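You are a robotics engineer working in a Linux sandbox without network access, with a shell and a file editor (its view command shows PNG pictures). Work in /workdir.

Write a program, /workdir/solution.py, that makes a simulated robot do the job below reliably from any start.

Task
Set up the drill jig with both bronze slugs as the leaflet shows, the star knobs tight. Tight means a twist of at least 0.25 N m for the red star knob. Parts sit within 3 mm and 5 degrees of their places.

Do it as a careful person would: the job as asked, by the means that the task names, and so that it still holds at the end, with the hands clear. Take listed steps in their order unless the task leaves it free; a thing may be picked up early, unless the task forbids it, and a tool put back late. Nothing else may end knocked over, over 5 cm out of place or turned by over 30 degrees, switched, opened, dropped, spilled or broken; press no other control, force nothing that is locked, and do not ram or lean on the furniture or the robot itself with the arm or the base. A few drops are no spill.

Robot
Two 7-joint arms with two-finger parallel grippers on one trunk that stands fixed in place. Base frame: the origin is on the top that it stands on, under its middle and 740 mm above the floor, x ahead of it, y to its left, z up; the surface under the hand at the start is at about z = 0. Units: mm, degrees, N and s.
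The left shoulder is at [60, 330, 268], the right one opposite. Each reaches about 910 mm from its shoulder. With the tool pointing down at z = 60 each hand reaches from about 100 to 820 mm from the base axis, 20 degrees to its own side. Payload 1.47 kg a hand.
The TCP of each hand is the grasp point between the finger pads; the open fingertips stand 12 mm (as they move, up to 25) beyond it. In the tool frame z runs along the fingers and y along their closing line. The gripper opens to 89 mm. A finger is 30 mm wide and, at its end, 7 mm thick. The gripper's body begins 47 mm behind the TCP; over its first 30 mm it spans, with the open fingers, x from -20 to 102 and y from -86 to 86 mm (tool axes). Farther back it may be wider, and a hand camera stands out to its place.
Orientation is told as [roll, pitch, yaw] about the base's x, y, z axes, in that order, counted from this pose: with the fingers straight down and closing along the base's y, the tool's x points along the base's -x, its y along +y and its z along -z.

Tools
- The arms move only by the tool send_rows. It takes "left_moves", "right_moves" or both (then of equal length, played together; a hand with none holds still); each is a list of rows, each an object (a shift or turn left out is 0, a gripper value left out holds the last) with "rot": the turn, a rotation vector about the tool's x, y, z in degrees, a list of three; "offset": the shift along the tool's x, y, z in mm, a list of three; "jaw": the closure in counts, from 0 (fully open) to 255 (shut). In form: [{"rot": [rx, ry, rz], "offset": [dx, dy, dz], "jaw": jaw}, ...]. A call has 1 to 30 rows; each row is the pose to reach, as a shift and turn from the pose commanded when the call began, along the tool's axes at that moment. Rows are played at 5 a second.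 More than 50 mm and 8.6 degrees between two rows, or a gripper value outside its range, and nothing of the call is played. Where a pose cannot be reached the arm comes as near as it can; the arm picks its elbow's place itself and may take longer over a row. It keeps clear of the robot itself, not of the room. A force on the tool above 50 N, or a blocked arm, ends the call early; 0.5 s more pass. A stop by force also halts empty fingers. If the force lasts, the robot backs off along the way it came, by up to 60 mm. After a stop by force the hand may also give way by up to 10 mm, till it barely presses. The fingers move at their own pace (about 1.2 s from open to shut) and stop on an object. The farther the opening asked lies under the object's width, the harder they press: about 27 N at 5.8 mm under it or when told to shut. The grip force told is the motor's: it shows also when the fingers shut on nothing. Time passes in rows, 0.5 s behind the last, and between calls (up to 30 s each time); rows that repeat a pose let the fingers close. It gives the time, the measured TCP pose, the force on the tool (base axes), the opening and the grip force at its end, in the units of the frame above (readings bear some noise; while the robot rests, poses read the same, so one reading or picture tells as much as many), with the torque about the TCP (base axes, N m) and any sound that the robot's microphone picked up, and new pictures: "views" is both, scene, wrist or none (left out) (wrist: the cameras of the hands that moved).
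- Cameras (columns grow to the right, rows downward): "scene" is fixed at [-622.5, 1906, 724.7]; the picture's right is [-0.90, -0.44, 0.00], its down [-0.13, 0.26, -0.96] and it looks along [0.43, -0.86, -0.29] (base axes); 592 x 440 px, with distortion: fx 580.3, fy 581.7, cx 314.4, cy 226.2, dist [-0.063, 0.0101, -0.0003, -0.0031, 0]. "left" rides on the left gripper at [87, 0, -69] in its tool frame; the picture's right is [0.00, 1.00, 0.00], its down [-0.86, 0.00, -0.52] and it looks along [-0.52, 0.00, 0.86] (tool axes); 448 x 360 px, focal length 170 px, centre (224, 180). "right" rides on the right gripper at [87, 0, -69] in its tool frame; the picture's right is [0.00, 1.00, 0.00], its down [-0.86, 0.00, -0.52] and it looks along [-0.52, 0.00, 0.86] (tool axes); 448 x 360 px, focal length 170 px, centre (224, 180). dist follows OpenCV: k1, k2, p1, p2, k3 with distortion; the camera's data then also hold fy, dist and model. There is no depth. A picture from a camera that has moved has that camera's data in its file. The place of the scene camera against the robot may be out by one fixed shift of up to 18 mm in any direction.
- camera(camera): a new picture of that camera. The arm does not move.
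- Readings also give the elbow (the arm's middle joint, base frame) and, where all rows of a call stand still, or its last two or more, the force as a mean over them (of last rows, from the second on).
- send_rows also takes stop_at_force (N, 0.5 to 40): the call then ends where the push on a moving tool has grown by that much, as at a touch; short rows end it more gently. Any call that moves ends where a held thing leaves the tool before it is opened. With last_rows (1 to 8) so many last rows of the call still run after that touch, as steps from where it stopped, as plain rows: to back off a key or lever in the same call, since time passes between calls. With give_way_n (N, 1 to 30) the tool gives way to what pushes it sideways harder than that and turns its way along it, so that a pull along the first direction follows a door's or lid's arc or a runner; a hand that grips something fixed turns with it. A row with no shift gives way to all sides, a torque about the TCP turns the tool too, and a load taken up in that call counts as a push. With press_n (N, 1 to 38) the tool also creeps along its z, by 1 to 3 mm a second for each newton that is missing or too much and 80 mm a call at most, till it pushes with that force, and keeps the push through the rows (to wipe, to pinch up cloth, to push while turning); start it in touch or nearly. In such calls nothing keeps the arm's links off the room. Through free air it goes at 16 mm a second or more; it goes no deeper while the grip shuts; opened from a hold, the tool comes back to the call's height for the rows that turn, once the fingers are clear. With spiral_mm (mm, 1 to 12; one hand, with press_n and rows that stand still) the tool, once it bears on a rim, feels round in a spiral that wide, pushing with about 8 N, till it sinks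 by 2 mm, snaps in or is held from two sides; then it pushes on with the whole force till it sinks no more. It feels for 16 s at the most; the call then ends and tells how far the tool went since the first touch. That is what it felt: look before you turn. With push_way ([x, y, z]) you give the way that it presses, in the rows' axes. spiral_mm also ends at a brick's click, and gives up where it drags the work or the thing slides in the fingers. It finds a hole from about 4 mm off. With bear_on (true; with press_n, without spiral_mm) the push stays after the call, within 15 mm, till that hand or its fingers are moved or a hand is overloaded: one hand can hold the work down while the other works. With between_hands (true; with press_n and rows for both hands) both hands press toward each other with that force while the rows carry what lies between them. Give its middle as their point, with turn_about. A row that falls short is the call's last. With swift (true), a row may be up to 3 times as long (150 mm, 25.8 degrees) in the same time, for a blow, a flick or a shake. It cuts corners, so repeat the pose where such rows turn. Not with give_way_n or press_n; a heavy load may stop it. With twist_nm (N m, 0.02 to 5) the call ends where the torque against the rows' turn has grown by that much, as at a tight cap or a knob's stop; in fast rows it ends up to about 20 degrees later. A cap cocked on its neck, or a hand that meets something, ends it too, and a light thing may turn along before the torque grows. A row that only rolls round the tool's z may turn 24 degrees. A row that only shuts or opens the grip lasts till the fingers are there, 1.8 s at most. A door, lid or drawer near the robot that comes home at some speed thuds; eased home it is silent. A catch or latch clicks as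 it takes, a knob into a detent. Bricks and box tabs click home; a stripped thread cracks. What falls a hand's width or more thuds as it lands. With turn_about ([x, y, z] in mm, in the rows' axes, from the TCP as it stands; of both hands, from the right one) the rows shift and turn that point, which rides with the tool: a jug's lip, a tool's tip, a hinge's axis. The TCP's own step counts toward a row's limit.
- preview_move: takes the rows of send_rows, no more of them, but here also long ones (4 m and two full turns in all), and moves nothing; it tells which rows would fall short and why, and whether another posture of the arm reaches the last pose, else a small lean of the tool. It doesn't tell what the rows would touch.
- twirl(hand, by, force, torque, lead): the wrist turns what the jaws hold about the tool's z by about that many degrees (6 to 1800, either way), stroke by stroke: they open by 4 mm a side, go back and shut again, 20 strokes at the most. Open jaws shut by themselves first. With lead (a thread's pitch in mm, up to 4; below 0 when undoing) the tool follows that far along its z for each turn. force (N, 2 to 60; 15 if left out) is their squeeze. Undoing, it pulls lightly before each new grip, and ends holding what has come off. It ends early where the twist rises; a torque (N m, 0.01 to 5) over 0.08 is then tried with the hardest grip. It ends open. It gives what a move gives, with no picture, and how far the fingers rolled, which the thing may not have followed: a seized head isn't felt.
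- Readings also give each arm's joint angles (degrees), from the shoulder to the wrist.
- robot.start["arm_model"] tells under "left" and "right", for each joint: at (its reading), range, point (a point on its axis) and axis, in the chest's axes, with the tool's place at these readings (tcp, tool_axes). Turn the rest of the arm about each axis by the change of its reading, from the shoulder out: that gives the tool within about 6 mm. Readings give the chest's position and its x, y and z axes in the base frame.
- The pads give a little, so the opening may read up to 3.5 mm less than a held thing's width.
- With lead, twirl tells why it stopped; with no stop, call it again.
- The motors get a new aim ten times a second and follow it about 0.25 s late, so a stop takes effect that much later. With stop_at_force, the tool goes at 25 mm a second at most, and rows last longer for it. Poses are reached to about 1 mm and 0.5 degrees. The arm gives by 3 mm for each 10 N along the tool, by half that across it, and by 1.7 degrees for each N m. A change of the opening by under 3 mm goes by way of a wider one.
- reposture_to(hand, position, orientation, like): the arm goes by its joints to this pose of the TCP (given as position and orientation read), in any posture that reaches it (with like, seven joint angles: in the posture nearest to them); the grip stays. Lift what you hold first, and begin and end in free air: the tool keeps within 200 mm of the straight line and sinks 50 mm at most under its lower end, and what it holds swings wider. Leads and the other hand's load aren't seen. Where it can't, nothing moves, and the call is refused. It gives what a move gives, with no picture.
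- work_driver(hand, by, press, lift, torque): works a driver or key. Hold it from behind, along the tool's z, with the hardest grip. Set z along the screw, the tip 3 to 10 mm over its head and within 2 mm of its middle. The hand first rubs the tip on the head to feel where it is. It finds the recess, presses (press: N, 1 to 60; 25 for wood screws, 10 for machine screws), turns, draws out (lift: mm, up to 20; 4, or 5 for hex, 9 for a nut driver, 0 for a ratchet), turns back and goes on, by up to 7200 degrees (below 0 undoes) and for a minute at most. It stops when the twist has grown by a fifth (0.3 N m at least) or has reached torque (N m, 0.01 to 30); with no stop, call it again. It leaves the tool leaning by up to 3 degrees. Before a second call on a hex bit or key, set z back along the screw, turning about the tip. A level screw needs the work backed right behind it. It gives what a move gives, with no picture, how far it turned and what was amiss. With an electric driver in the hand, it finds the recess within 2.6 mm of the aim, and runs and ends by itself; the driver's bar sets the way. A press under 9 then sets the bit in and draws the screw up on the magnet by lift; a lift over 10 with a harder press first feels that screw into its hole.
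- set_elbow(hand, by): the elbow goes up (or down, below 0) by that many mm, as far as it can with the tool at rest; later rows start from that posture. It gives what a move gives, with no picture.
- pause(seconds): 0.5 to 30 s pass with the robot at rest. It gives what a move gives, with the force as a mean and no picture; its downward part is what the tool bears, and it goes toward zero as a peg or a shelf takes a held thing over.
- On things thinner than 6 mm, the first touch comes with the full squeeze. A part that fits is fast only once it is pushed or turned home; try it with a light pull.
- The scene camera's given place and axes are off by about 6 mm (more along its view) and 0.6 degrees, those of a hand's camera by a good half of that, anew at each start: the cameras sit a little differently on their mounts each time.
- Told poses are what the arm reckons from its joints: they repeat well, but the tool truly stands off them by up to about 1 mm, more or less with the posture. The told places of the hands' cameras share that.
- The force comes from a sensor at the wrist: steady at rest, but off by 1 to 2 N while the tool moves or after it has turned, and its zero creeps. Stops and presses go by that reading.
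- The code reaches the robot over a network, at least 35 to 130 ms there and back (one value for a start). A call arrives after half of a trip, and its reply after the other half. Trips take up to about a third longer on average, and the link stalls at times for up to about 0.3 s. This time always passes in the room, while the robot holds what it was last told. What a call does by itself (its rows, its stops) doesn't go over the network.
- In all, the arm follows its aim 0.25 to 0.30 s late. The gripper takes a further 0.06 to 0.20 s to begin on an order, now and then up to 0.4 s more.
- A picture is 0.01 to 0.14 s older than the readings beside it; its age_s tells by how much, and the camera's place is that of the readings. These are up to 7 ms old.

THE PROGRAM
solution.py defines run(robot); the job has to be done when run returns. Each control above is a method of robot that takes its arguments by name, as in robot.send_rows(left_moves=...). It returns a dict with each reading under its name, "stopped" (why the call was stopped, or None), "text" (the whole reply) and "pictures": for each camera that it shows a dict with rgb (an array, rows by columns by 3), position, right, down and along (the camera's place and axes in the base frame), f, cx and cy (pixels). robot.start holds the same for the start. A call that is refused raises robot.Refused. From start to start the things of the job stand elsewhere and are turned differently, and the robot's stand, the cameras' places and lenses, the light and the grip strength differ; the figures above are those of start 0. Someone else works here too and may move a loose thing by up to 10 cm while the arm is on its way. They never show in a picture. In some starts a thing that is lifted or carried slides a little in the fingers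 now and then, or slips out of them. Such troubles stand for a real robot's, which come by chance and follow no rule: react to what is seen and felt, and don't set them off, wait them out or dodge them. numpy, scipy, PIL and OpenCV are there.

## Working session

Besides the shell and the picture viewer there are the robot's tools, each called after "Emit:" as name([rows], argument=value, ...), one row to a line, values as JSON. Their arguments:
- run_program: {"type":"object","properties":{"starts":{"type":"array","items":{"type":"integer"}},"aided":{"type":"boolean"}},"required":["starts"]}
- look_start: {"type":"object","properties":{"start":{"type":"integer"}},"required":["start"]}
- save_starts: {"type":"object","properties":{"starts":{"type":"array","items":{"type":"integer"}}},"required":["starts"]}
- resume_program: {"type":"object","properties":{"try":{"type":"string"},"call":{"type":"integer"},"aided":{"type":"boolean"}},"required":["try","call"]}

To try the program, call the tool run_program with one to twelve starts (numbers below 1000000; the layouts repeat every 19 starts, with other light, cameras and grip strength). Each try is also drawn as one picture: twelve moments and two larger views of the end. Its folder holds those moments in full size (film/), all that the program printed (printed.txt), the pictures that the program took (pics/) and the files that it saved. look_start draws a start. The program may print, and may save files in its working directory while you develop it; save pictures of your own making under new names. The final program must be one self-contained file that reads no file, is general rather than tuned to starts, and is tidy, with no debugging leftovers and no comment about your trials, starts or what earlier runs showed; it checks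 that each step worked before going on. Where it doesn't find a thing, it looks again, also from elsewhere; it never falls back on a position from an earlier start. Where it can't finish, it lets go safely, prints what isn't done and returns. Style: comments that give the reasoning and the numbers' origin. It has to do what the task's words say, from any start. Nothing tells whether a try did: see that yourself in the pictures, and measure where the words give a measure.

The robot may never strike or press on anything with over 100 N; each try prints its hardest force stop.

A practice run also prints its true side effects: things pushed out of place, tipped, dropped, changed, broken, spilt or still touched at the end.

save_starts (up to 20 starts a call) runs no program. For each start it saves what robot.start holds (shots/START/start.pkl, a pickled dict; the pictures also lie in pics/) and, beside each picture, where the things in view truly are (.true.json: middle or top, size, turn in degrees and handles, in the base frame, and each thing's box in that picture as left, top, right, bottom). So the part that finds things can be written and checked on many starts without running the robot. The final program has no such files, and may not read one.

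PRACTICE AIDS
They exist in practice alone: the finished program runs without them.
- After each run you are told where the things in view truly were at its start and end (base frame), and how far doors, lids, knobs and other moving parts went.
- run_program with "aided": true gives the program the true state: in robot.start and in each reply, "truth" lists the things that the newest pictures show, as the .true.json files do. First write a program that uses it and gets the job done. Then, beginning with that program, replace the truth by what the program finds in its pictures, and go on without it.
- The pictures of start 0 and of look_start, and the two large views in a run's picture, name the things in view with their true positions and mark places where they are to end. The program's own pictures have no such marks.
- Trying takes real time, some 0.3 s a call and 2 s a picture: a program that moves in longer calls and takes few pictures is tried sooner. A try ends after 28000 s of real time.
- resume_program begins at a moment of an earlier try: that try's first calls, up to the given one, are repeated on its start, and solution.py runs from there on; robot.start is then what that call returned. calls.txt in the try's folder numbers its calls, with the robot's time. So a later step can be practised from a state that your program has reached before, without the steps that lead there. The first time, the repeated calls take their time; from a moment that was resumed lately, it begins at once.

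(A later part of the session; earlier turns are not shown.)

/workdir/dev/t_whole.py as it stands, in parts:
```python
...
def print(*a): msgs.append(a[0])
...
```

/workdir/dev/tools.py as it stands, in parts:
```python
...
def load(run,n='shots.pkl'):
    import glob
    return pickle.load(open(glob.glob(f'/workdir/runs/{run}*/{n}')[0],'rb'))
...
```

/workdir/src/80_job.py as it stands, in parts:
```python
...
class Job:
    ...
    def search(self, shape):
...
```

Emit:
run_program(starts=[100,106,112,113,114,115,116,117,118,119,120,121])

```text
start 100: the program ran to its end; ended at 1278 s after 446 calls; force stops 0; side effects: none; picture: runs/026_start100/film.png
truly, at the start (base frame, mm): white seat ring middle [222.0, 72.0, 19.0], turned -162.0 degrees; bronze slug middle [241.0, 287.0, 26.0], turned -156.0 degrees; rest pillar middle [303.0, 5.0, 39.0], turned -116.0 degrees; blue jig leaf middle [541.0, 287.0, 13.0], turned 111.0 degrees; black drill guide middle [110.0, 110.0, 11.0], turned -42.0 degrees; thick washer middle [255.0, 205.0, 18.0], turned -90.0 degrees; white seat ring middle [442.0, -136.0, 19.0], turned 177.0 degrees; bronze slug middle [376.0, -214.0, 26.0], turned 55.0 degrees; rest pillar middle [148.0, 27.0, 31.0], turned 82.0 degrees; blue jig leaf middle [253.0, -318.0, 14.0], turned 98.0 degrees; black drill guide middle [312.0, 120.0, 19.0], turned -49.0 degrees; thick washer middle [255.0, -145.0, 18.0], turned -90.0 degrees; red star knob middle [146.0, 233.0, 12.0], turned 42.0 degrees; red star knob middle [439.0, -303.0, 20.0], turned 135.0 degrees; jig base middle [410.0, 30.0, 51.0], turned -90.0 degrees; jig kit board middle [370.0, 30.0, 10.0], turned -90.0 degrees
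truly, at the end (base frame, mm): white seat ring middle [376.0, 81.0, 27.0], turned 169.0 degrees; bronze slug middle [376.0, 81.0, 46.0], turned 158.0 degrees; rest pillar middle [454.0, -20.0, 48.0], turned -153.0 degrees; blue jig leaf middle [412.0, 80.0, 70.0], turned -89.0 degrees; black drill guide middle [376.0, -20.0, 76.0], turned -89.0 degrees; thick washer middle [418.0, 81.0, 78.0], turned -91.0 degrees; white seat ring middle [376.0, -20.0, 27.0], turned -178.0 degrees; bronze slug middle [376.0, -19.0, 46.0], turned 62.0 degrees; rest pillar middle [454.0, 81.0, 48.0], turned 12.0 degrees; blue jig leaf middle [413.0, -20.0, 70.0], turned -90.0 degrees; black drill guide middle [375.0, 79.0, 76.0], turned -50.0 degrees; red star knob middle [418.0, 80.0, 92.0], turned 66.0 degrees; red star knob middle [418.0, -20.0, 92.0], turned 122.0 degrees
truly, parts that move: brown mailer left back ear turns from 90 (shut) to 0 (open) degrees: 0 at the start, 0 to 0 on the way, 0 at the end; brown mailer left outer wall turns from 90 (shut) to 0 (open) degrees: 0 at the start, 0 to 0 on the way, 0 at the end; brown mailer left wall top turns from 90 (shut) to 0 (open) degrees: 0 at the start, 0 to 0 on the way, 0 at the end
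The rest pillar at the right station is set.
The rest pillar at the left station is set.
The seat ring at the right station is set.
The seat ring at the left station is set.
The slug at the right station is set.
The slug at the left station is set.
The jig leaf at the right station is set.
The jig leaf at the left station is set.
The drill guide at the left station is set.
The drill guide at the right station is set.
The washer at the left station is set.
The washer at the right station is set.
The star knob at the right station is set.
The star knob at the left station is set.
The jig is set up and both star knobs are tight.

start 106: the program ran to its end; ended at 1164 s after 450 calls; force stops 0; side effects: none; picture: runs/026_start106/film.png
truly, at the start (base frame, mm): white seat ring middle [498.0, 85.0, 19.0], turned 153.0 degrees; bronze slug middle [276.0, 31.0, 26.0], turned -39.0 degrees; blue jig leaf middle [362.0, 269.0, 14.0], turned -79.0 degrees; black drill guide middle [405.0, 113.0, 19.0], turned 57.0 degrees; thick washer middle [255.0, 105.0, 18.0], turned -90.0 degrees; white seat ring middle [412.0, -232.0, 19.0], turned 3.0 degrees; bronze slug middle [162.0, 3.0, 18.0], turned -31.0 degrees; rest pillar middle [244.0, -32.0, 39.0], turned -132.0 degrees; blue jig leaf middle [377.0, -413.0, 14.0], turned 98.0 degrees; black drill guide middle [145.0, -108.0, 11.0], turned -130.0 degrees; thick washer middle [255.0, -245.0, 18.0], turned -90.0 degrees; red star knob middle [153.0, 93.0, 12.0], turned 149.0 degrees; red star knob middle [197.0, -404.0, 14.0], turned -33.0 degrees; jig base middle [410.0, -70.0, 51.0], turned -90.0 degrees; jig kit board middle [370.0, -70.0, 10.0], turned -90.0 degrees; drill jig leaflet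 middle [638.0, -70.0, 133.0], turned -90.0 degrees
truly, at the end (base frame, mm): white seat ring middle [376.0, -20.0, 27.0], turned 117.0 degrees; bronze slug middle [376.0, -120.0, 46.0], turned -74.0 degrees; rest pillar middle [454.0, -120.0, 48.0], turned -152.0 degrees; blue jig leaf middle [413.0, -20.0, 70.0], turned -90.0 degrees; black drill guide middle [376.0, -20.0, 76.0], turned 54.0 degrees; thick washer middle [419.0, -20.0, 78.0], turned -120.0 degrees; white seat ring middle [376.0, -120.0, 27.0], turned 16.0 degrees; bronze slug middle [376.0, -20.0, 46.0], turned -70.0 degrees; rest pillar middle [454.0, -20.0, 48.0], turned -175.0 degrees; blue jig leaf middle [413.0, -120.0, 70.0], turned -90.0 degrees; black drill guide middle [377.0, -120.0, 76.0], turned -164.0 degrees; thick washer middle [419.0, -120.0, 78.0], turned -58.0 degrees; red star knob middle [418.0, -20.0, 92.0], turned 156.0 degrees; red star knob middle [418.0, -120.0, 92.0], turned 47.0 degrees
truly, parts that move: brown mailer left lid wing turns from 90 (shut) to 0 (open) degrees: 0 at the start, 0 to 0 on the way, 0 at the end; brown mailer left outer wall turns from 90 (shut) to 0 (open) degrees: 0 at the start, 0 to 0 on the way, 0 at the end; brown mailer left wall top turns from 90 (shut) to 0 (open) degrees: 0 at the start, 0 to 0 on the way, 0 at the end
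The rest pillar at the left station is set.
The rest pillar at the right station is set.
The seat ring at the left station is set.
The seat ring at the right station is set.
The slug at the left station is set.
The slug at the right station is set.
The jig leaf at the left station is set.
The jig leaf at the right station is set.
The drill guide at the left station is set.
The drill guide at the right station is set.
The washer at the left station is set.
The washer at the right station is set.
The star knob at the left station is set.
The star knob at the right station is set.
The jig is set up and both star knobs are tight.

start 112: the program ran to its end; ended at 1121 s after 434 calls; force stops 0; side effects: none; picture: runs/026_start112/film.png
truly, at the start (base frame, mm): white seat ring middle [486.0, 193.0, 19.0], turned 149.0 degrees; bronze slug middle [380.0, 357.0, 26.0], turned -47.0 degrees; rest pillar middle [251.0, 336.0, 39.0], turned 160.0 degrees; blue jig leaf middle [264.0, 65.0, 14.0], turned 38.0 degrees; thick washer middle [255.0, 205.0, 18.0], turned -90.0 degrees; white seat ring middle [520.0, -231.0, 19.0], turned -151.0 degrees; bronze slug middle [297.0, 158.0, 26.0], turned 134.0 degrees; rest pillar middle [225.0, -27.0, 39.0], turned -176.0 degrees; blue jig leaf middle [391.0, -228.0, 21.0], turned -144.0 degrees; black drill guide middle [175.0, -64.0, 11.0], turned 77.0 degrees; thick washer middle [255.0, -145.0, 18.0], turned -90.0 degrees; red star knob middle [171.0, 19.0, 12.0], turned -72.0 degrees; red star knob middle [283.0, -72.0, 20.0], turned -104.0 degrees; jig base middle [410.0, 30.0, 51.0], turned -90.0 degrees; jig kit board middle [370.0, 30.0, 10.0], turned -90.0 degrees; address label middle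 [264.0, -470.0, 75.0], turned -90.0 degrees
truly, at the end (base frame, mm): white seat ring middle [376.0, 80.0, 27.0], turned 121.0 degrees; bronze slug middle [377.0, 80.0, 46.0], turned -87.0 degrees; rest pillar middle [454.0, 80.0, 48.0], turned 105.0 degrees; blue jig leaf middle [413.0, 80.0, 70.0], turned -90.0 degrees; black drill guide middle [377.0, -20.0, 76.0], turned 104.0 degrees; thick washer middle [418.0, 80.0, 78.0], turned -133.0 degrees; white seat ring middle [376.0, -20.0, 27.0], turned -112.0 degrees; bronze slug middle [376.0, -20.0, 46.0], turned 140.0 degrees; rest pillar middle [454.0, -20.0, 48.0], turned 131.0 degrees; blue jig leaf middle [413.0, -20.0, 70.0], turned -90.0 degrees; black drill guide middle [375.0, 79.0, 76.0], turned 118.0 degrees; thick washer middle [418.0, -20.0, 78.0], turned -89.0 degrees; red star knob middle [418.0, 80.0, 92.0], turned -127.0 degrees; red star knob middle [418.0, -20.0, 92.0], turned -179.0 degrees
truly, parts that move: brown mailer left lid wing turns from 90 (shut) to 0 (open) degrees: 0 at the start, 0 to 0 on the way, 0 at the end; brown mailer left inner wall turns from 90 (shut) to 0 (open) degrees: 0 at the start, 0 to 0 on the way, 0 at the end; brown mailer tuck flap turns from 90 (shut) to 0 (open) degrees: -0 at the start, -0 to -0 on the way, -0 at the end
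The rest pillar at the left station is set.
The rest pillar at the right station is set.
The seat ring at the left station is set.
The seat ring at the right station is set.
The slug at the left station is set.
The slug at the right station is set.
The jig leaf at the left station is set.
The jig leaf at the right station is set.
Setback: the fingers shut at 0 mm instead of on the drill guide.
Setback: the drill guide is not seen where it was.
The drill guide at the right station is set.
The drill guide at the left station is set.
The washer at the left station is set.
The washer at the right station is set.
The star knob at the right station is set.
The star knob at the left station is set.
The jig is set up and both star knobs are tight.

start 113: the program ran to its end; ended at 1257 s after 477 calls; force stops 0; side effects: none; picture: runs/026_start113/film.png
truly, at the start (base frame, mm): white seat ring middle [216.0, 135.0, 19.0], turned -99.0 degrees; bronze slug middle [277.0, 375.0, 26.0], turned 62.0 degrees; rest pillar middle [202.0, 73.0, 31.0], turned -136.0 degrees; blue jig leaf middle [444.0, 339.0, 14.0], turned 69.0 degrees; black drill guide middle [96.0, 161.0, 11.0], turned 123.0 degrees; thick washer middle [255.0, 205.0, 18.0], turned -90.0 degrees; white seat ring middle [325.0, -305.0, 19.0], turned 55.0 degrees; bronze slug middle [296.0, 100.0, 26.0], turned -50.0 degrees; rest pillar middle [293.0, 29.0, 39.0], turned -46.0 degrees; blue jig leaf middle [271.0, -246.0, 14.0], turned 90.0 degrees; black drill guide middle [438.0, -131.0, 19.0], turned -28.0 degrees; thick washer middle [255.0, -145.0, 18.0], turned -90.0 degrees; red star knob middle [150.0, -20.0, 12.0], turned -23.0 degrees; red star knob middle [402.0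, -297.0, 20.0], turned -112.0 degrees; jig base middle [410.0, 30.0, 51.0], turned -90.0 degrees; jig kit board middle [370.0, 30.0, 10.0], turned -90.0 degrees
truly, at the end (base frame, mm): white seat ring middle [376.0, 80.0, 27.0], turned -130.0 degrees; bronze slug middle [376.0, -21.0, 46.0], turned 46.0 degrees; rest pillar middle [454.0, 80.0, 48.0], turned 165.0 degrees; blue jig leaf middle [413.0, 80.0, 70.0], turned -91.0 degrees; black drill guide middle [376.0, 81.0, 76.0], turned 91.0 degrees; thick washer middle [418.0, 80.0, 78.0], turned -135.0 degrees; white seat ring middle [376.0, -20.0, 27.0], turned 84.0 degrees; bronze slug middle [375.0, 80.0, 46.0], turned -73.0 degrees; rest pillar middle [454.0, -20.0, 48.0], turned -87.0 degrees; blue jig leaf middle [413.0, -20.0, 70.0], turned -90.0 degrees; black drill guide middle [377.0, -20.0, 76.0], turned -21.0 degrees; thick washer middle [417.0, -20.0, 78.0], turned -106.0 degrees; red star knob middle [418.0, -20.0, 92.0], turned -29.0 degrees; red star knob middle [418.0, 80.0, 92.0], turned -117.0 degrees
truly, parts that move: brown mailer left back ear turns from 90 (shut) to 0 (open) degrees: 0 at the start, 0 to 0 on the way, 0 at the end; brown mailer left outer wall turns from 90 (shut) to 0 (open) degrees: 0 at the start, 0 to 0 on the way, 0 at the end; brown mailer left wall top turns from 90 (shut) to 0 (open) degrees: 0 at the start, 0 to 0 on the way, 0 at the end; brown mailer left lid wing turns from 90 (shut) to 0 (open) degrees: 0 at the start, 0 to 0 on the way, 0 at the end
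The rest pillar at the right station is set.
The rest pillar at the left station is set.
The seat ring at the right station is set.
The seat ring at the left station is set.
The slug at the left station is set.
The slug at the right station is set.
The jig leaf at the right station is set.
The jig leaf at the left station is set.
The drill guide at the right station is set.
The drill guide at the left station is set.
The washer at the left station is set.
The washer at the right station is set.
Setback: the fingers shut at 0 mm instead of on the star knob.
Setback: the star knob is not seen where it was.
The star knob at the right station is set.
The star knob at the left station is set.
The jig is set up and both star knobs are tight.

start 114: the program ran to its end; ended at 1410 s after 570 calls; force stops 0; side effects: none; picture: runs/026_start114/film.png
truly, at the start (base frame, mm): white seat ring middle [470.0, 205.0, 19.0], turned -90.0 degrees; bronze slug middle [260.0, 373.0, 26.0], turned 111.0 degrees; rest pillar middle [160.0, -67.0, 31.0], turned -48.0 degrees; blue jig leaf middle [263.0, 108.0, 14.0], turned 55.0 degrees; black drill guide middle [156.0, 346.0, 11.0], turned -37.0 degrees; thick washer middle [255.0, 205.0, 18.0], turned -90.0 degrees; white seat ring middle [280.0, -1.0, 19.0], turned -134.0 degrees; bronze slug middle [254.0, -302.0, 26.0], turned -147.0 degrees; rest pillar middle [157.0, 141.0, 31.0], turned -178.0 degrees; blue jig leaf middle [478.0, -283.0, 14.0], turned -108.0 degrees; black drill guide middle [163.0, -47.0, 11.0], turned 74.0 degrees; thick washer middle [255.0, -145.0, 18.0], turned -90.0 degrees; red star knob middle [333.0, 358.0, 20.0], turned -7.0 degrees; red star knob middle [466.0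, -160.0, 20.0], turned -155.0 degrees; jig base middle [410.0, 30.0, 51.0], turned -90.0 degrees; jig kit board middle [370.0, 30.0, 10.0], turned -90.0 degrees
truly, at the end (base frame, mm): white seat ring middle [377.0, 80.0, 27.0], turned -102.0 degrees; bronze slug middle [377.0, 80.0, 46.0], turned 63.0 degrees; rest pillar middle [454.0, -20.0, 48.0], turned -105.0 degrees; blue jig leaf middle [412.0, 80.0, 70.0], turned -91.0 degrees; black drill guide middle [375.0, 81.0, 76.0], turned -72.0 degrees; white seat ring middle [376.0, -20.0, 27.0], turned -158.0 degrees; bronze slug middle [375.0, -20.0, 46.0], turned -103.0 degrees; rest pillar middle [454.0, 80.0, 48.0], turned 114.0 degrees; blue jig leaf middle [412.0, -20.0, 70.0], turned -90.0 degrees; black drill guide middle [375.0, -20.0, 76.0], turned 33.0 degrees; thick washer middle [418.0, -20.0, 78.0], turned -102.0 degrees; red star knob middle [418.0, 80.0, 92.0], turned -73.0 degrees; red star knob middle [418.0, -20.0, 92.0], turned 159.0 degrees
truly, parts that move: brown mailer left lid wing turns from 90 (shut) to 0 (open) degrees: 0 at the start, 0 to 0 on the way, 0 at the end
The rest pillar at the right station is set.
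The rest pillar at the left station is set.
Setback: the fingers shut at 0 mm instead of on the seat ring.
Setback: the seat ring is not seen where it was.
The seat ring at the left station is set.
Setback: the seat ring is not seen where it was.
The seat ring at the right station is set.
The slug at the right station is set.
The slug at the left station is set.
The jig leaf at the right station is set.
The jig leaf at the left station is set.
The drill guide at the left station is set.
The drill guide at the right station is set.
The washer at the left station is set.
The washer at the right station is set.
The star knob at the left station is set.
The star knob at the right station is set.
The jig is set up and both star knobs are tight.

start 115: the program ran to its end; ended at 1129 s after 420 calls; force stops 0; side effects: none; picture: runs/026_start115/film.png
truly, at the start (base frame, mm): white seat ring middle [453.0, 214.0, 19.0], turned -143.0 degrees; bronze slug middle [252.0, 128.0, 26.0], turned -143.0 degrees; rest pillar middle [114.0, 35.0, 31.0], turned -116.0 degrees; blue jig leaf middle [301.0, 362.0, 14.0], turned -110.0 degrees; black drill guide middle [382.0, 296.0, 19.0], turned -136.0 degrees; thick washer middle [255.0, 205.0, 18.0], turned -90.0 degrees; white seat ring middle [190.0, -143.0, 15.0], turned 127.0 degrees; bronze slug middle [373.0, 197.0, 26.0], turned 174.0 degrees; rest pillar middle [437.0, -303.0, 39.0], turned 61.0 degrees; blue jig leaf middle [356.0, -138.0, 14.0], turned -149.0 degrees; black drill guide middle [213.0, 4.0, 19.0], turned 172.0 degrees; thick washer middle [255.0, -145.0, 18.0], turned -90.0 degrees; red star knob middle [164.0, 150.0, 12.0], turned 75.0 degrees; red star knob middle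 [84.0, -172.0, 12.0], turned 20.0 degrees; jig base middle [410.0, 30.0, 51.0], turned -90.0 degrees; jig kit board middle [370.0, 30.0, 10.0], turned -90.0 degrees
truly, at the end (base frame, mm): white seat ring middle [376.0, 80.0, 27.0], turned -167.0 degrees; bronze slug middle [377.0, -20.0, 46.0], turned -126.0 degrees; rest pillar middle [454.0, 80.0, 48.0], turned -156.0 degrees; blue jig leaf middle [413.0, 80.0, 70.0], turned -90.0 degrees; black drill guide middle [377.0, 80.0, 76.0], turned -173.0 degrees; white seat ring middle [376.0, -20.0, 27.0], turned -165.0 degrees; bronze slug middle [377.0, 80.0, 46.0], turned 167.0 degrees; rest pillar middle [454.0, -20.0, 48.0], turned 74.0 degrees; blue jig leaf middle [413.0, -20.0, 70.0], turned -90.0 degrees; black drill guide middle [376.0, -21.0, 76.0], turned -164.0 degrees; thick washer middle [419.0, -20.0, 78.0], turned -62.0 degrees; red star knob middle [418.0, 80.0, 92.0], turned 3.0 degrees; red star knob middle [418.0, -20.0, 92.0], turned -23.0 degrees
truly, parts that move: brown mailer left lid wing turns from 90 (shut) to 0 (open) degrees: 0 at the start, 0 to 0 on the way, 0 at the end; brown mailer front wall turns from 90 (shut) to 0 (open) degrees: 0 at the start, 0 to 0 on the way, 0 at the end; brown mailer left front ear turns from 90 (shut) to 0 (open) degrees: -0 at the start, -0 to -0 on the way, -0 at the end; brown mailer left outer wall turns from 90 (shut) to 0 (open) degrees: 0 at the start, 0 to 0 on the way, 0 at the end; brown mailer left inner wall turns from 90 (shut) to 0 (open) degrees: 0 at the start, 0 to 0 on the way, 0 at the end
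The rest pillar at the right station is set.
The rest pillar at the left station is set.
The seat ring at the left station is set.
The seat ring at the right station is set.
The slug at the left station is set.
The slug at the right station is set.
The jig leaf at the right station is set.
The jig leaf at the left station is set.
The drill guide at the left station is set.
The drill guide at the right station is set.
The washer at the left station is set.
The washer at the right station is set.
The star knob at the left station is set.
The star knob at the right station is set.
The jig is set up and both star knobs are tight.

start 116: the program ran to its end; ended at 1121 s after 436 calls; force stops 0; side effects: none; picture: runs/026_start116/film.png
truly, at the start (base frame, mm): white seat ring middle [278.0, -32.0, 19.0], turned 42.0 degrees; bronze slug middle [509.0, -46.0, 26.0], turned -61.0 degrees; rest pillar middle [450.0, 302.0, 39.0], turned 148.0 degrees; blue jig leaf middle [386.0, 309.0, 14.0], turned -17.0 degrees; black drill guide middle [326.0, 258.0, 19.0], turned 100.0 degrees; thick washer middle [255.0, 155.0, 18.0], turned -90.0 degrees; white seat ring middle [283.0, -335.0, 19.0], turned 153.0 degrees; bronze slug middle [178.0, -22.0, 18.0], turned -3.0 degrees; rest pillar middle [219.0, -295.0, 39.0], turned 23.0 degrees; blue jig leaf middle [481.0, -197.0, 14.0], turned -156.0 degrees; black drill guide middle [218.0, -186.0, 19.0], turned 2.0 degrees; thick washer middle [255.0, -195.0, 18.0], turned -90.0 degrees; red star knob middle [187.0, 162.0, 12.0], turned 111.0 degrees; red star knob middle [186.0, -116.0, 14.0], turned 118.0 degrees; jig base middle [410.0, -20.0, 51.0], turned -90.0 degrees; jig kit board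 middle [370.0, -20.0, 10.0], turned -90.0 degrees
truly, at the end (base frame, mm): white seat ring middle [376.0, 30.0, 27.0], turned 76.0 degrees; bronze slug middle [376.0, 30.0, 46.0], turned -60.0 degrees; rest pillar middle [454.0, 30.0, 48.0], turned 138.0 degrees; blue jig leaf middle [413.0, 30.0, 70.0], turned -90.0 degrees; black drill guide middle [376.0, 30.0, 76.0], turned 76.0 degrees; white seat ring middle [376.0, -70.0, 27.0], turned -161.0 degrees; bronze slug middle [376.0, -71.0, 46.0], turned 32.0 degrees; rest pillar middle [454.0, -70.0, 48.0], turned 77.0 degrees; blue jig leaf middle [413.0, -70.0, 70.0], turned -90.0 degrees; black drill guide middle [376.0, -71.0, 76.0], turned 28.0 degrees; thick washer middle [418.0, -69.0, 78.0], turned -75.0 degrees; red star knob middle [418.0, 30.0, 92.0], turned 67.0 degrees; red star knob middle [418.0, -70.0, 92.0], turned 92.0 degrees
truly, parts that move: brown mailer left inner wall turns from 90 (shut) to 0 (open) degrees: 0 at the start, 0 to 0 on the way, 0 at the end; brown mailer left lid wing turns from 90 (shut) to 0 (open) degrees: 0 at the start, 0 to 0 on the way, 0 at the end; brown mailer left front ear turns from 90 (shut) to 0 (open) degrees: -0 at the start, -0 to -0 on the way, -0 at the end; brown mailer front wall turns from 90 (shut) to 0 (open) degrees: 0 at the start, 0 to 0 on the way, 0 at the end; brown mailer left outer wall turns from 90 (shut) to 0 (open) degrees: 0 at the start, 0 to 0 on the way, 0 at the end
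The rest pillar at the left station is set.
The rest pillar at the right station is set.
The seat ring at the right station is set.
The seat ring at the left station is set.
The slug at the right station is set.
The slug at the left station is set.
The jig leaf at the left station is set.
The jig leaf at the right station is set.
The drill guide at the left station is set.
The drill guide at the right station is set.
The washer at the left station is set.
The washer at the right station is set.
The star knob at the left station is set.
The star knob at the right station is set.
The jig is set up and both star knobs are tight.

start 117: the program ran to its end; ended at 1277 s after 809 calls; force stops 0; side effects: none; picture: runs/026_start117/film.png
truly, at the start (base frame, mm): white seat ring middle [87.0, 174.0, 11.0], turned -58.0 degrees; bronze slug middle [145.0, 11.0, 18.0], turned 119.0 degrees; rest pillar middle [140.0, -93.0, 31.0], turned -61.0 degrees; blue jig leaf middle [469.0, 259.0, 18.0], turned 9.0 degrees; black drill guide middle [396.0, 240.0, 19.0], turned -128.0 degrees; thick washer middle [255.0, 105.0, 18.0], turned -90.0 degrees; white seat ring middle [165.0, -164.0, 11.0], turned -162.0 degrees; bronze slug middle [301.0, -87.0, 26.0], turned -169.0 degrees; rest pillar middle [346.0, -203.0, 39.0], turned 174.0 degrees; blue jig leaf middle [457.0, -374.0, 14.0], turned -94.0 degrees; black drill guide middle [321.0, -423.0, 19.0], turned -114.0 degrees; thick washer middle [255.0, -245.0, 18.0], turned -90.0 degrees; red star knob middle [253.0, -31.0, 20.0], turned 78.0 degrees; red star knob middle [211.0, -332.0, 20.0], turned -174.0 degrees; jig base middle [410.0, -70.0, 51.0], turned -90.0 degrees; jig kit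 board middle [370.0, -70.0, 10.0], turned -90.0 degrees
truly, at the end (base frame, mm): white seat ring middle [376.0, -20.0, 27.0], turned -96.0 degrees; bronze slug middle [-28.0, 346.0, 15.0], turned 127.0 degrees; rest pillar middle [454.0, -120.0, 48.0], turned -116.0 degrees; blue jig leaf middle [469.0, 259.0, 18.0], turned 9.0 degrees; black drill guide middle [396.0, 240.0, 19.0], turned -128.0 degrees; thick washer middle [255.0, 105.0, 18.0], turned -90.0 degrees; white seat ring middle [376.0, -120.0, 27.0], turned -112.0 degrees; bronze slug middle [376.0, -120.0, 46.0], turned 173.0 degrees; rest pillar middle [454.0, -20.0, 48.0], turned 160.0 degrees; blue jig leaf middle [457.0, -374.0, 14.0], turned -94.0 degrees; black drill guide middle [321.0, -423.0, 19.0], turned -114.0 degrees; thick washer middle [255.0, -245.0, 18.0], turned -90.0 degrees; red star knob middle [253.0, -31.0, 20.0], turned 78.0 degrees
truly, parts that move: brown mailer left front ear turns from 90 (shut) to 0 (open) degrees: -0 at the start, -0 to -0 on the way, -0 at the end; brown mailer front wall turns from 90 (shut) to 0 (open) degrees: 0 at the start, 0 to 0 on the way, 0 at the end; brown mailer left outer wall turns from 90 (shut) to 0 (open) degrees: 0 at the start, 0 to 0 on the way, 0 at the end; brown mailer left inner wall turns from 90 (shut) to 0 (open) degrees: 0 at the start, 0 to 0 on the way, 0 at the end; brown mailer left back ear turns from 90 (shut) to 0 (open) degrees: 0 at the start, 0 to 0 on the way, 0 at the end
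The rest pillar at the right station is set.
The rest pillar at the left station is set.
The seat ring at the right station is set.
The seat ring at the left station is set.
The slug at the right station is set.
Setback: the slug slipped out of the fingers.
Setback: the slug is not seen where it was.
Setback: no loose slug was seen.
Setback: no loose slug was seen.
Setback: no loose slug was seen.
Setback: no loose slug was seen.
Setback: no loose slug was seen.
Setback: no loose slug was seen.
Setback: no loose slug was seen.
Setback: no loose slug was seen.
Setback: no loose slug was seen.
Giving up: a slug could not be set.
Not done: 1 x slug, 2 x jig leaf, 2 x drill guide, 2 x washer, 2 x star knob

start 118: the program ran to its end; ended at 1238 s after 499 calls; force stops 0; side effects: none; picture: runs/026_start118/film.png
truly, at the start (base frame, mm): white seat ring middle [453.0, 130.0, 19.0], turned -78.0 degrees; bronze slug middle [262.0, 330.0, 26.0], turned 4.0 degrees; rest pillar middle [431.0, 226.0, 39.0], turned -127.0 degrees; blue jig leaf middle [408.0, 310.0, 17.0], turned -13.0 degrees; black drill guide middle [350.0, 306.0, 19.0], turned 133.0 degrees; thick washer middle [205.0, 155.0, 18.0], turned -90.0 degrees; white seat ring middle [243.0, -359.0, 19.0], turned -155.0 degrees; bronze slug middle [77.0, -158.0, 18.0], turned -78.0 degrees; rest pillar middle [216.0, 39.0, 39.0], turned 93.0 degrees; blue jig leaf middle [439.0, -347.0, 14.0], turned 87.0 degrees; black drill guide middle [179.0, -303.0, 19.0], turned -39.0 degrees; thick washer middle [205.0, -195.0, 18.0], turned -90.0 degrees; red star knob middle [204.0, -45.0, 20.0], turned -154.0 degrees; red star knob middle [319.0, -310.0, 20.0], turned -106.0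 degrees; jig base middle [360.0, -20.0, 51.0], turned -90.0 degrees; jig kit board middle [320.0, -20.0, 10.0], turned -90.0 degrees
truly, at the end (base frame, mm): white seat ring middle [326.0, 30.0, 27.0], turned -138.0 degrees; bronze slug middle [327.0, 31.0, 46.0], turned -39.0 degrees; rest pillar middle [404.0, -70.0, 48.0], turned -167.0 degrees; blue jig leaf middle [363.0, 30.0, 70.0], turned -89.0 degrees; black drill guide middle [326.0, 29.0, 76.0], turned 99.0 degrees; thick washer middle [368.0, 30.0, 78.0], turned -136.0 degrees; white seat ring middle [326.0, -70.0, 27.0], turned -107.0 degrees; bronze slug middle [326.0, -70.0, 46.0], turned -49.0 degrees; rest pillar middle [404.0, 30.0, 48.0], turned 42.0 degrees; blue jig leaf middle [362.0, -70.0, 70.0], turned -90.0 degrees; black drill guide middle [325.0, -70.0, 76.0], turned -83.0 degrees; thick washer middle [368.0, -70.0, 78.0], turned -74.0 degrees; red star knob middle [368.0, 30.0, 92.0], turned 124.0 degrees; red star knob middle [368.0, -70.0, 92.0], turned -117.0 degrees
truly, parts that move: brown mailer lid turns from 90 (shut) to 0 (open) degrees: -0 at the start, -0 to -0 on the way, -0 at the end
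The rest pillar at the left station is set.
The rest pillar at the right station is set.
The seat ring at the right station is set.
The seat ring at the left station is set.
The slug at the right station is set.
The slug at the left station is set.
The jig leaf at the left station is set.
Setback: the fingers met something on their way to the jig leaf.
Setback: the jig leaf is not seen where it was.
The jig leaf at the right station is set.
The drill guide at the left station is set.
The drill guide at the right station is set.
The washer at the right station is set.
The washer at the left station is set.
The star knob at the right station is set.
The star knob at the left station is set.
The jig is set up and both star knobs are tight.

start 119: the program ran to its end; ended at 1274 s after 472 calls; force stops 0; side effects: none; picture: runs/026_start119/film.png
truly, at the start (base frame, mm): white seat ring middle [222.0, 72.0, 19.0], turned -162.0 degrees; bronze slug middle [241.0, 287.0, 26.0], turned -156.0 degrees; rest pillar middle [303.0, 5.0, 39.0], turned -116.0 degrees; blue jig leaf middle [541.0, 287.0, 13.0], turned 111.0 degrees; black drill guide middle [110.0, 110.0, 11.0], turned -42.0 degrees; thick washer middle [255.0, 205.0, 18.0], turned -90.0 degrees; white seat ring middle [442.0, -136.0, 19.0], turned 177.0 degrees; bronze slug middle [376.0, -214.0, 26.0], turned 55.0 degrees; rest pillar middle [148.0, 27.0, 31.0], turned 82.0 degrees; blue jig leaf middle [253.0, -318.0, 14.0], turned 98.0 degrees; black drill guide middle [312.0, 120.0, 19.0], turned -49.0 degrees; thick washer middle [255.0, -145.0, 18.0], turned -90.0 degrees; red star knob middle [146.0, 233.0, 12.0], turned 42.0 degrees; red star knob middle [439.0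, -303.0, 20.0], turned 135.0 degrees; jig base middle [410.0, 30.0, 51.0], turned -90.0 degrees; jig kit board middle [370.0, 30.0, 10.0], turned -90.0 degrees
truly, at the end (base frame, mm): white seat ring middle [376.0, 81.0, 27.0], turned 160.0 degrees; bronze slug middle [376.0, 81.0, 46.0], turned 165.0 degrees; rest pillar middle [454.0, -20.0, 48.0], turned -159.0 degrees; blue jig leaf middle [413.0, 80.0, 70.0], turned -90.0 degrees; black drill guide middle [376.0, 80.0, 76.0], turned -75.0 degrees; white seat ring middle [376.0, -19.0, 27.0], turned -179.0 degrees; bronze slug middle [376.0, -19.0, 46.0], turned 65.0 degrees; rest pillar middle [454.0, 80.0, 48.0], turned 9.0 degrees; blue jig leaf middle [413.0, -20.0, 70.0], turned -91.0 degrees; black drill guide middle [376.0, -19.0, 76.0], turned -59.0 degrees; red star knob middle [418.0, 80.0, 92.0], turned 120.0 degrees; red star knob middle [418.0, -20.0, 92.0], turned 124.0 degrees
truly, parts that move: brown mailer left outer wall turns from 90 (shut) to 0 (open) degrees: 0 at the start, 0 to 0 on the way, 0 at the end; brown mailer left wall top turns from 90 (shut) to 0 (open) degrees: 0 at the start, 0 to 0 on the way, 0 at the end
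The rest pillar at the right station is set.
The rest pillar at the left station is set.
The seat ring at the left station is set.
The seat ring at the right station is set.
The slug at the left station is set.
The slug at the right station is set.
The jig leaf at the left station is set.
The jig leaf at the right station is set.
The drill guide at the left station is set.
The drill guide at the right station is set.
The washer at the left station is set.
The washer at the right station is set.
Setback: the fingers shut at 0 mm instead of on the star knob.
Setback: the star knob is not seen where it was.
The star knob at the left station is set.
The star knob at the right station is set.
The jig is set up and both star knobs are tight.

start 120: the program ran to its end; ended at 1148 s after 457 calls; force stops 0; side effects: none; picture: runs/026_start120/film.png
truly, at the start (base frame, mm): white seat ring middle [213.0, 15.0, 19.0], turned 55.0 degrees; bronze slug middle [296.0, 50.0, 26.0], turned 154.0 degrees; rest pillar middle [277.0, 100.0, 39.0], turned -117.0 degrees; blue jig leaf middle [476.0, 274.0, 20.0], turned 136.0 degrees; black drill guide middle [361.0, 380.0, 19.0], turned 36.0 degrees; thick washer middle [255.0, 205.0, 18.0], turned -90.0 degrees; white seat ring middle [254.0, -78.0, 19.0], turned -65.0 degrees; bronze slug middle [396.0, -311.0, 26.0], turned 177.0 degrees; rest pillar middle [382.0, -166.0, 39.0], turned 17.0 degrees; blue jig leaf middle [502.0, -239.0, 17.0], turned -112.0 degrees; black drill guide middle [231.0, -298.0, 19.0], turned 6.0 degrees; thick washer middle [255.0, -145.0, 18.0], turned -90.0 degrees; red star knob middle [215.0, 323.0, 20.0], turned 88.0 degrees; red star knob middle [340.0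, -282.0, 20.0], turned -70.0 degrees; jig base middle [410.0, 30.0, 51.0], turned -90.0 degrees; jig kit board middle [370.0, 30.0, 10.0], turned -90.0 degrees
truly, at the end (base frame, mm): white seat ring middle [376.0, -20.0, 27.0], turned 24.0 degrees; bronze slug middle [377.0, 81.0, 46.0], turned 125.0 degrees; rest pillar middle [454.0, 80.0, 48.0], turned -175.0 degrees; blue jig leaf middle [413.0, 80.0, 70.0], turned -90.0 degrees; black drill guide middle [376.0, 80.0, 76.0], turned -25.0 degrees; thick washer middle [418.0, 80.0, 78.0], turned -91.0 degrees; white seat ring middle [376.0, 80.0, 27.0], turned -81.0 degrees; bronze slug middle [376.0, -20.0, 46.0], turned -150.0 degrees; rest pillar middle [454.0, -20.0, 48.0], turned 4.0 degrees; blue jig leaf middle [414.0, -20.0, 70.0], turned -90.0 degrees; black drill guide middle [377.0, -21.0, 76.0], turned 42.0 degrees; thick washer middle [418.0, -20.0, 78.0], turned -60.0 degrees; red star knob middle [418.0, 80.0, 92.0], turned 63.0 degrees; red star knob middle [418.0, -20.0, 92.0], turned -58.0 degrees
Setback: the rest pillar slipped out of the fingers.
The rest pillar at the left station is set.
The rest pillar at the right station is set.
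The seat ring at the right station is set.
The seat ring at the left station is set.
The slug at the right station is set.
The slug at the left station is set.
Setback: the jig leaf slipped out of the fingers.
The jig leaf at the left station is set.
The jig leaf at the right station is set.
The drill guide at the left station is set.
The drill guide at the right station is set.
The washer at the left station is set.
The washer at the right station is set.
The star knob at the left station is set.
The star knob at the right station is set.
The jig is set up and both star knobs are tight.

start 121: the program ran to its end; ended at 1169 s after 433 calls; force stops 0; side effects: none; picture: runs/026_start121/film.png
truly, at the start (base frame, mm): white seat ring middle [370.0, 346.0, 19.0], turned 127.0 degrees; bronze slug middle [150.0, 260.0, 18.0], turned 102.0 degrees; rest pillar middle [331.0, -103.0, 39.0], turned 22.0 degrees; blue jig leaf middle [391.0, 225.0, 18.0], turned -16.0 degrees; black drill guide middle [169.0, -11.0, 11.0], turned -92.0 degrees; thick washer middle [255.0, 205.0, 18.0], turned -90.0 degrees; white seat ring middle [245.0, -298.0, 19.0], turned -9.0 degrees; bronze slug middle [420.0, -297.0, 26.0], turned -19.0 degrees; rest pillar middle [319.0, 90.0, 39.0], turned -156.0 degrees; blue jig leaf middle [422.0, -203.0, 14.0], turned -170.0 degrees; black drill guide middle [511.0, -12.0, 19.0], turned 69.0 degrees; thick washer middle [255.0, -145.0, 18.0], turned -90.0 degrees; red star knob middle [239.0, 325.0, 20.0], turned 38.0 degrees; red star knob middle [292.0, 2.0, 20.0], turned 57.0 degrees; jig base middle [410.0, 30.0, 51.0], turned -90.0 degrees; jig kit board middle [370.0, 30.0, 10.0], turned -90.0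 degrees
truly, at the end (base frame, mm): white seat ring middle [376.0, 80.0, 27.0], turned 95.0 degrees; bronze slug middle [376.0, 80.0, 46.0], turned 163.0 degrees; rest pillar middle [454.0, -20.0, 48.0], turned -17.0 degrees; blue jig leaf middle [413.0, 81.0, 70.0], turned -90.0 degrees; black drill guide middle [376.0, 80.0, 76.0], turned -119.0 degrees; thick washer middle [418.0, 80.0, 78.0], turned -135.0 degrees; white seat ring middle [376.0, -20.0, 27.0], turned 36.0 degrees; bronze slug middle [376.0, -20.0, 46.0], turned 1.0 degrees; rest pillar middle [454.0, 80.0, 48.0], turned 159.0 degrees; blue jig leaf middle [412.0, -20.0, 70.0], turned -90.0 degrees; black drill guide middle [375.0, -20.0, 76.0], turned 72.0 degrees; red star knob middle [418.0, 80.0, 92.0], turned -54.0 degrees; red star knob middle [418.0, -20.0, 92.0], turned 63.0 degrees
truly, parts that move: brown mailer left lid wing turns from 90 (shut) to 0 (open) degrees: 0 at the start, 0 to 0 on the way, 0 at the end; brown mailer front wall turns from 90 (shut) to 0 (open) degrees: 0 at the start, 0 to 0 on the way, 0 at the end; brown mailer left front ear turns from 90 (shut) to 0 (open) degrees: -0 at the start, -0 to -0 on the way, -0 at the end; brown mailer back wall turns from 90 (shut) to 0 (open) degrees: -0 at the start, -0 to -0 on the way, -0 at the end; brown mailer left outer wall turns from 90 (shut) to 0 (open) degrees: 0 at the start, 0 to 0 on the way, 0 at the end
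The rest pillar at the left station is set.
The rest pillar at the right station is set.
The seat ring at the right station is set.
The seat ring at the left station is set.
The slug at the left station is set.
The slug at the right station is set.
The jig leaf at the left station is set.
The jig leaf at the right station is set.
The drill guide at the right station is set.
The drill guide at the left station is set.
The washer at the left station is set.
The washer at the right station is set.
The star knob at the left station is set.
The star knob at the right station is set.
The jig is set up and both star knobs are tight.
```

```bash
cd /workdir; cat /tmp/w2.txt | wc -l; awk '{s+=$5} END {print s" slips"}' /tmp/w2.txt; grep -v "{} $" /tmp/w2.txt | cut -c1-330; ls runs/026_start117/pics | grep png | sed -n 30,75p | tr '\n' ' '; sed -n 165,215p runs/026_start117/calls.txt | tr '\n' ';'
```

```text
3
15 slips
100_right.png 102_right.png 113_right.png 122_right.png 125_right.png 127_right.png 138_right.png 146_right.png 148_right.png 150_right.png 166_left.png 168_left.png 178_left.png 185_left.png 202_right.png 204_right.png 213_right.png 221_right.png 223_right.png 225_right.png 234_right.png 241_right.png 244_right.png 246_right.png 260_right.png 262_right.png 264_right.png 266_right.png 274_right.png 276_right.png 279_right.png 281_right.png 283_right.png 286_right.png 288_right.png 290_right.png 293_right.png 295_right.png 298_right.png 300_right.png 302_right.png 304_right.png 306_right.png 321_left.png 323_left.png 326_left.png 165 312.8 s reposture_to;166 315.3 s reposture_to;167 316.6 s reposture_to;168 318.8 s send_rows;169 319.6 s send_rows;170 322.0 s reposture_to;171 322.8 s send_rows;172 325.1 s send_rows;173 326.9 s reposture_to;174 330.3 s send_rows;175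 332.4 s send_rows;176 334.4 s send_rows;177 335.8 s send_rows;178 339.8 s send_rows;179 340.7 s send_rows;180 341.9 s send_rows;181 344.6 s send_rows;182 347.4 s send_rows;183 348.6 s send_rows;184 349.9 s send_rows;185 351.5 s send_rows;186 352.3 s send_rows;187 354.2 s reposture_to;188 355.0 s send_rows;189 357.9 s reposture_to;190 358.7 s send_rows;191 360.7 s send_rows;192 362.7 s reposture_to;193 365.6 s send_rows;194 367.0 s send_rows;195 369.0 s send_rows;196 370.4 s send_rows;197 371.8 s send_rows;198 372.6 s send_rows;199 373.8 s send_rows;200 376.1 s send_rows;201 378.9 s send_rows;202 380.1 s send_rows;203 381.2 s send_rows;204 383.0 s send_rows;205 383.8 s send_rows;206 385.9 s reposture_to;207 386.7 s send_rows;208 389.6 s reposture_to;209 390.4 s send_rows;210 392.4 s send_rows;211 395.8 s reposture_to;212 399.0 s send_rows;213 400.6 s send_rows;214 402.7 s send_rows;215 404.0 s send_rows;
```

View /workdir/runs/026_start117/film.png

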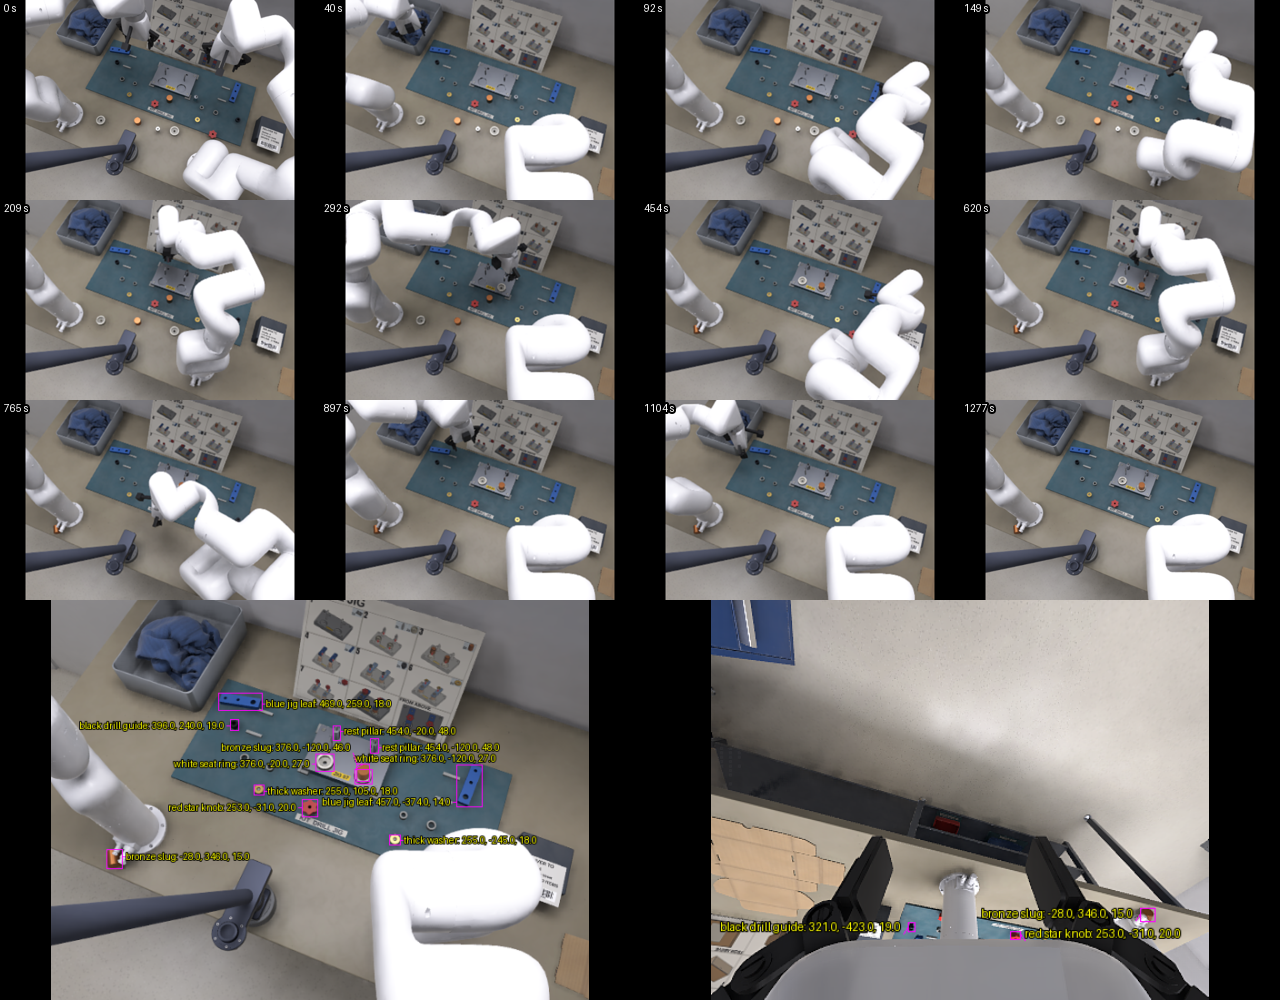

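```bash
cd /workdir; cat > dev/t_slips.py <<'E'
import pickle,glob,re,numpy as np
worst={}
for d in sorted(glob.glob('runs/01[3-9]_start*')+glob.glob('runs/02[0-2]_start*')):
    try: L=pickle.load(open(d+'/log.pkl','rb')); txt=open(d+'/dev.txt').read().split('\n')
    except Exception: continue
    calls={l[1]:l for l in L if l[0]=='call'}; views=[l for l in L if l[0]=='view']
    for i,line in enumerate(txt):
        m=re.match(r'\[(\d+) .*the (.*) slipped out',line)
        if not m: continue
        n,name=int(m[1]),m[2]; c=calls[n] if calls[n][2]!='pause' else calls[n-1]
        side='left' if 'left_moves' in c[3] or c[3].get('hand')=='left' else 'right'
        fr=[v for v in views if v[1]<=n and v[2]==side][-1][4]; p=(np.array(c[4][side+'_position'])-fr[0])@fr[1]
        p0=(np.array(calls[c[1]-1][4][side+'_position'])-fr[0])@fr[1]
        nxt=next((re.search(r'inspected \w+ '+name+r' \[(.*?)\] (\d+)',t) for t in txt[i:] if re.search(r'inspected \w+ '+name,t)),None)
        if nxt:
            q=np.array(eval(nxt[1])); print(f"{d[5:]:12} {name:12} tcp z {p[2]:4.0f} (from {p0[2]:3.0f}, moved {np.linalg.norm((p-p0)[:2]):3.0f}) found {np.linalg.norm((q-p)[:2]):4.0f} mm off, tilt {nxt[2]}")
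    if 'both star knobs are tight' not in '\n'.join(txt): continue
    base=next(t['centre'] for l in calls.values() for t in l[4].get('truth') or [] if t['name']=='jig base')
    last={}
    for l in calls.values():
        for t in l[4].get('truth') or []:
            k=t['name'].split()[-1]; X={'pillar':44,'ring':-34,'slug':-34,'leaf':3,'guide':-34,'washer':8,'knob':8}.get(k)
            if X is None: continue
            for y in (-50,50):
                e=np.hypot(t['centre'][0]-base[0]-X,t['centre'][1]-base[1]-y)
                if e<6: last[k,y]=e
    for (k,y),e in last.items(): worst.setdefault(k,[]).append(e)
for k,v in worst.items(): print(k,len(v),np.round(sorted(v)[-5:],2))
E
python3 dev/t_slips.py
```

```text
015_start49  seat ring    tcp z   76 (from  46, moved   0) found    1 mm off, tilt 0
015_start76  drill guide  tcp z  119 (from 111, moved 143) found  109 mm off, tilt 180
015_start76  drill guide  tcp z  125 (from 135, moved  31) found  113 mm off, tilt 180
015_start76  drill guide  tcp z  139 (from 163, moved  50) found  254 mm off, tilt 90
020_start45  jig leaf     tcp z  130 (from 114, moved 124) found   14 mm off, tilt 19
021_start95  drill guide  tcp z   57 (from  28, moved   0) found   15 mm off, tilt 180
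021_start95  washer       tcp z  106 (from  71, moved   0) found    1 mm off, tilt 0
022_start44  rest pillar  tcp z   88 (from  58, moved   0) found    1 mm off, tilt 0
022_start44  drill guide  tcp z  117 (from  75, moved   0) found    1 mm off, tilt 0
022_start44  washer       tcp z   70 (from  41, moved   0) found    0 mm off, tilt 0
022_start56  seat ring    tcp z  118 (from  76, moved   0) found    9 mm off, tilt 0
022_start56  seat ring    tcp z  117 (from  76, moved   0) found    6 mm off, tilt 0
022_start56  jig leaf     tcp z  108 (from  65, moved   0) found    1 mm off, tilt 0
022_start56  jig leaf     tcp z   65 (from  35, moved   1) found   11 mm off, tilt 0
022_start56  drill guide  tcp z  120 (from 117, moved 271) found   53 mm off, tilt 90
022_start56  drill guide  tcp z  250 (from 251, moved  73) found   26 mm off, tilt 69
022_start56  drill guide  tcp z   70 (from 109, moved   0) found   88 mm off, tilt 69
pillar 36 [0. 0. 0. 0. 0.]
ring 36 [1. 1. 1. 1. 1.]
slug 36 [1.41 1.41 1.41 1.41 1.41]
leaf 36 [1.   1.   1.   1.   1.41]
guide 36 [1.   1.41 1.41 1.41 1.41]
washer 36 [1.   1.   1.   1.41 1.41]
knob 36 [0. 0. 0. 0. 0.]
```

```bash
cd /workdir; pkill -f t_whole.py; cmp solution.py dev/final_026.py && echo same
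```

```text
same
```

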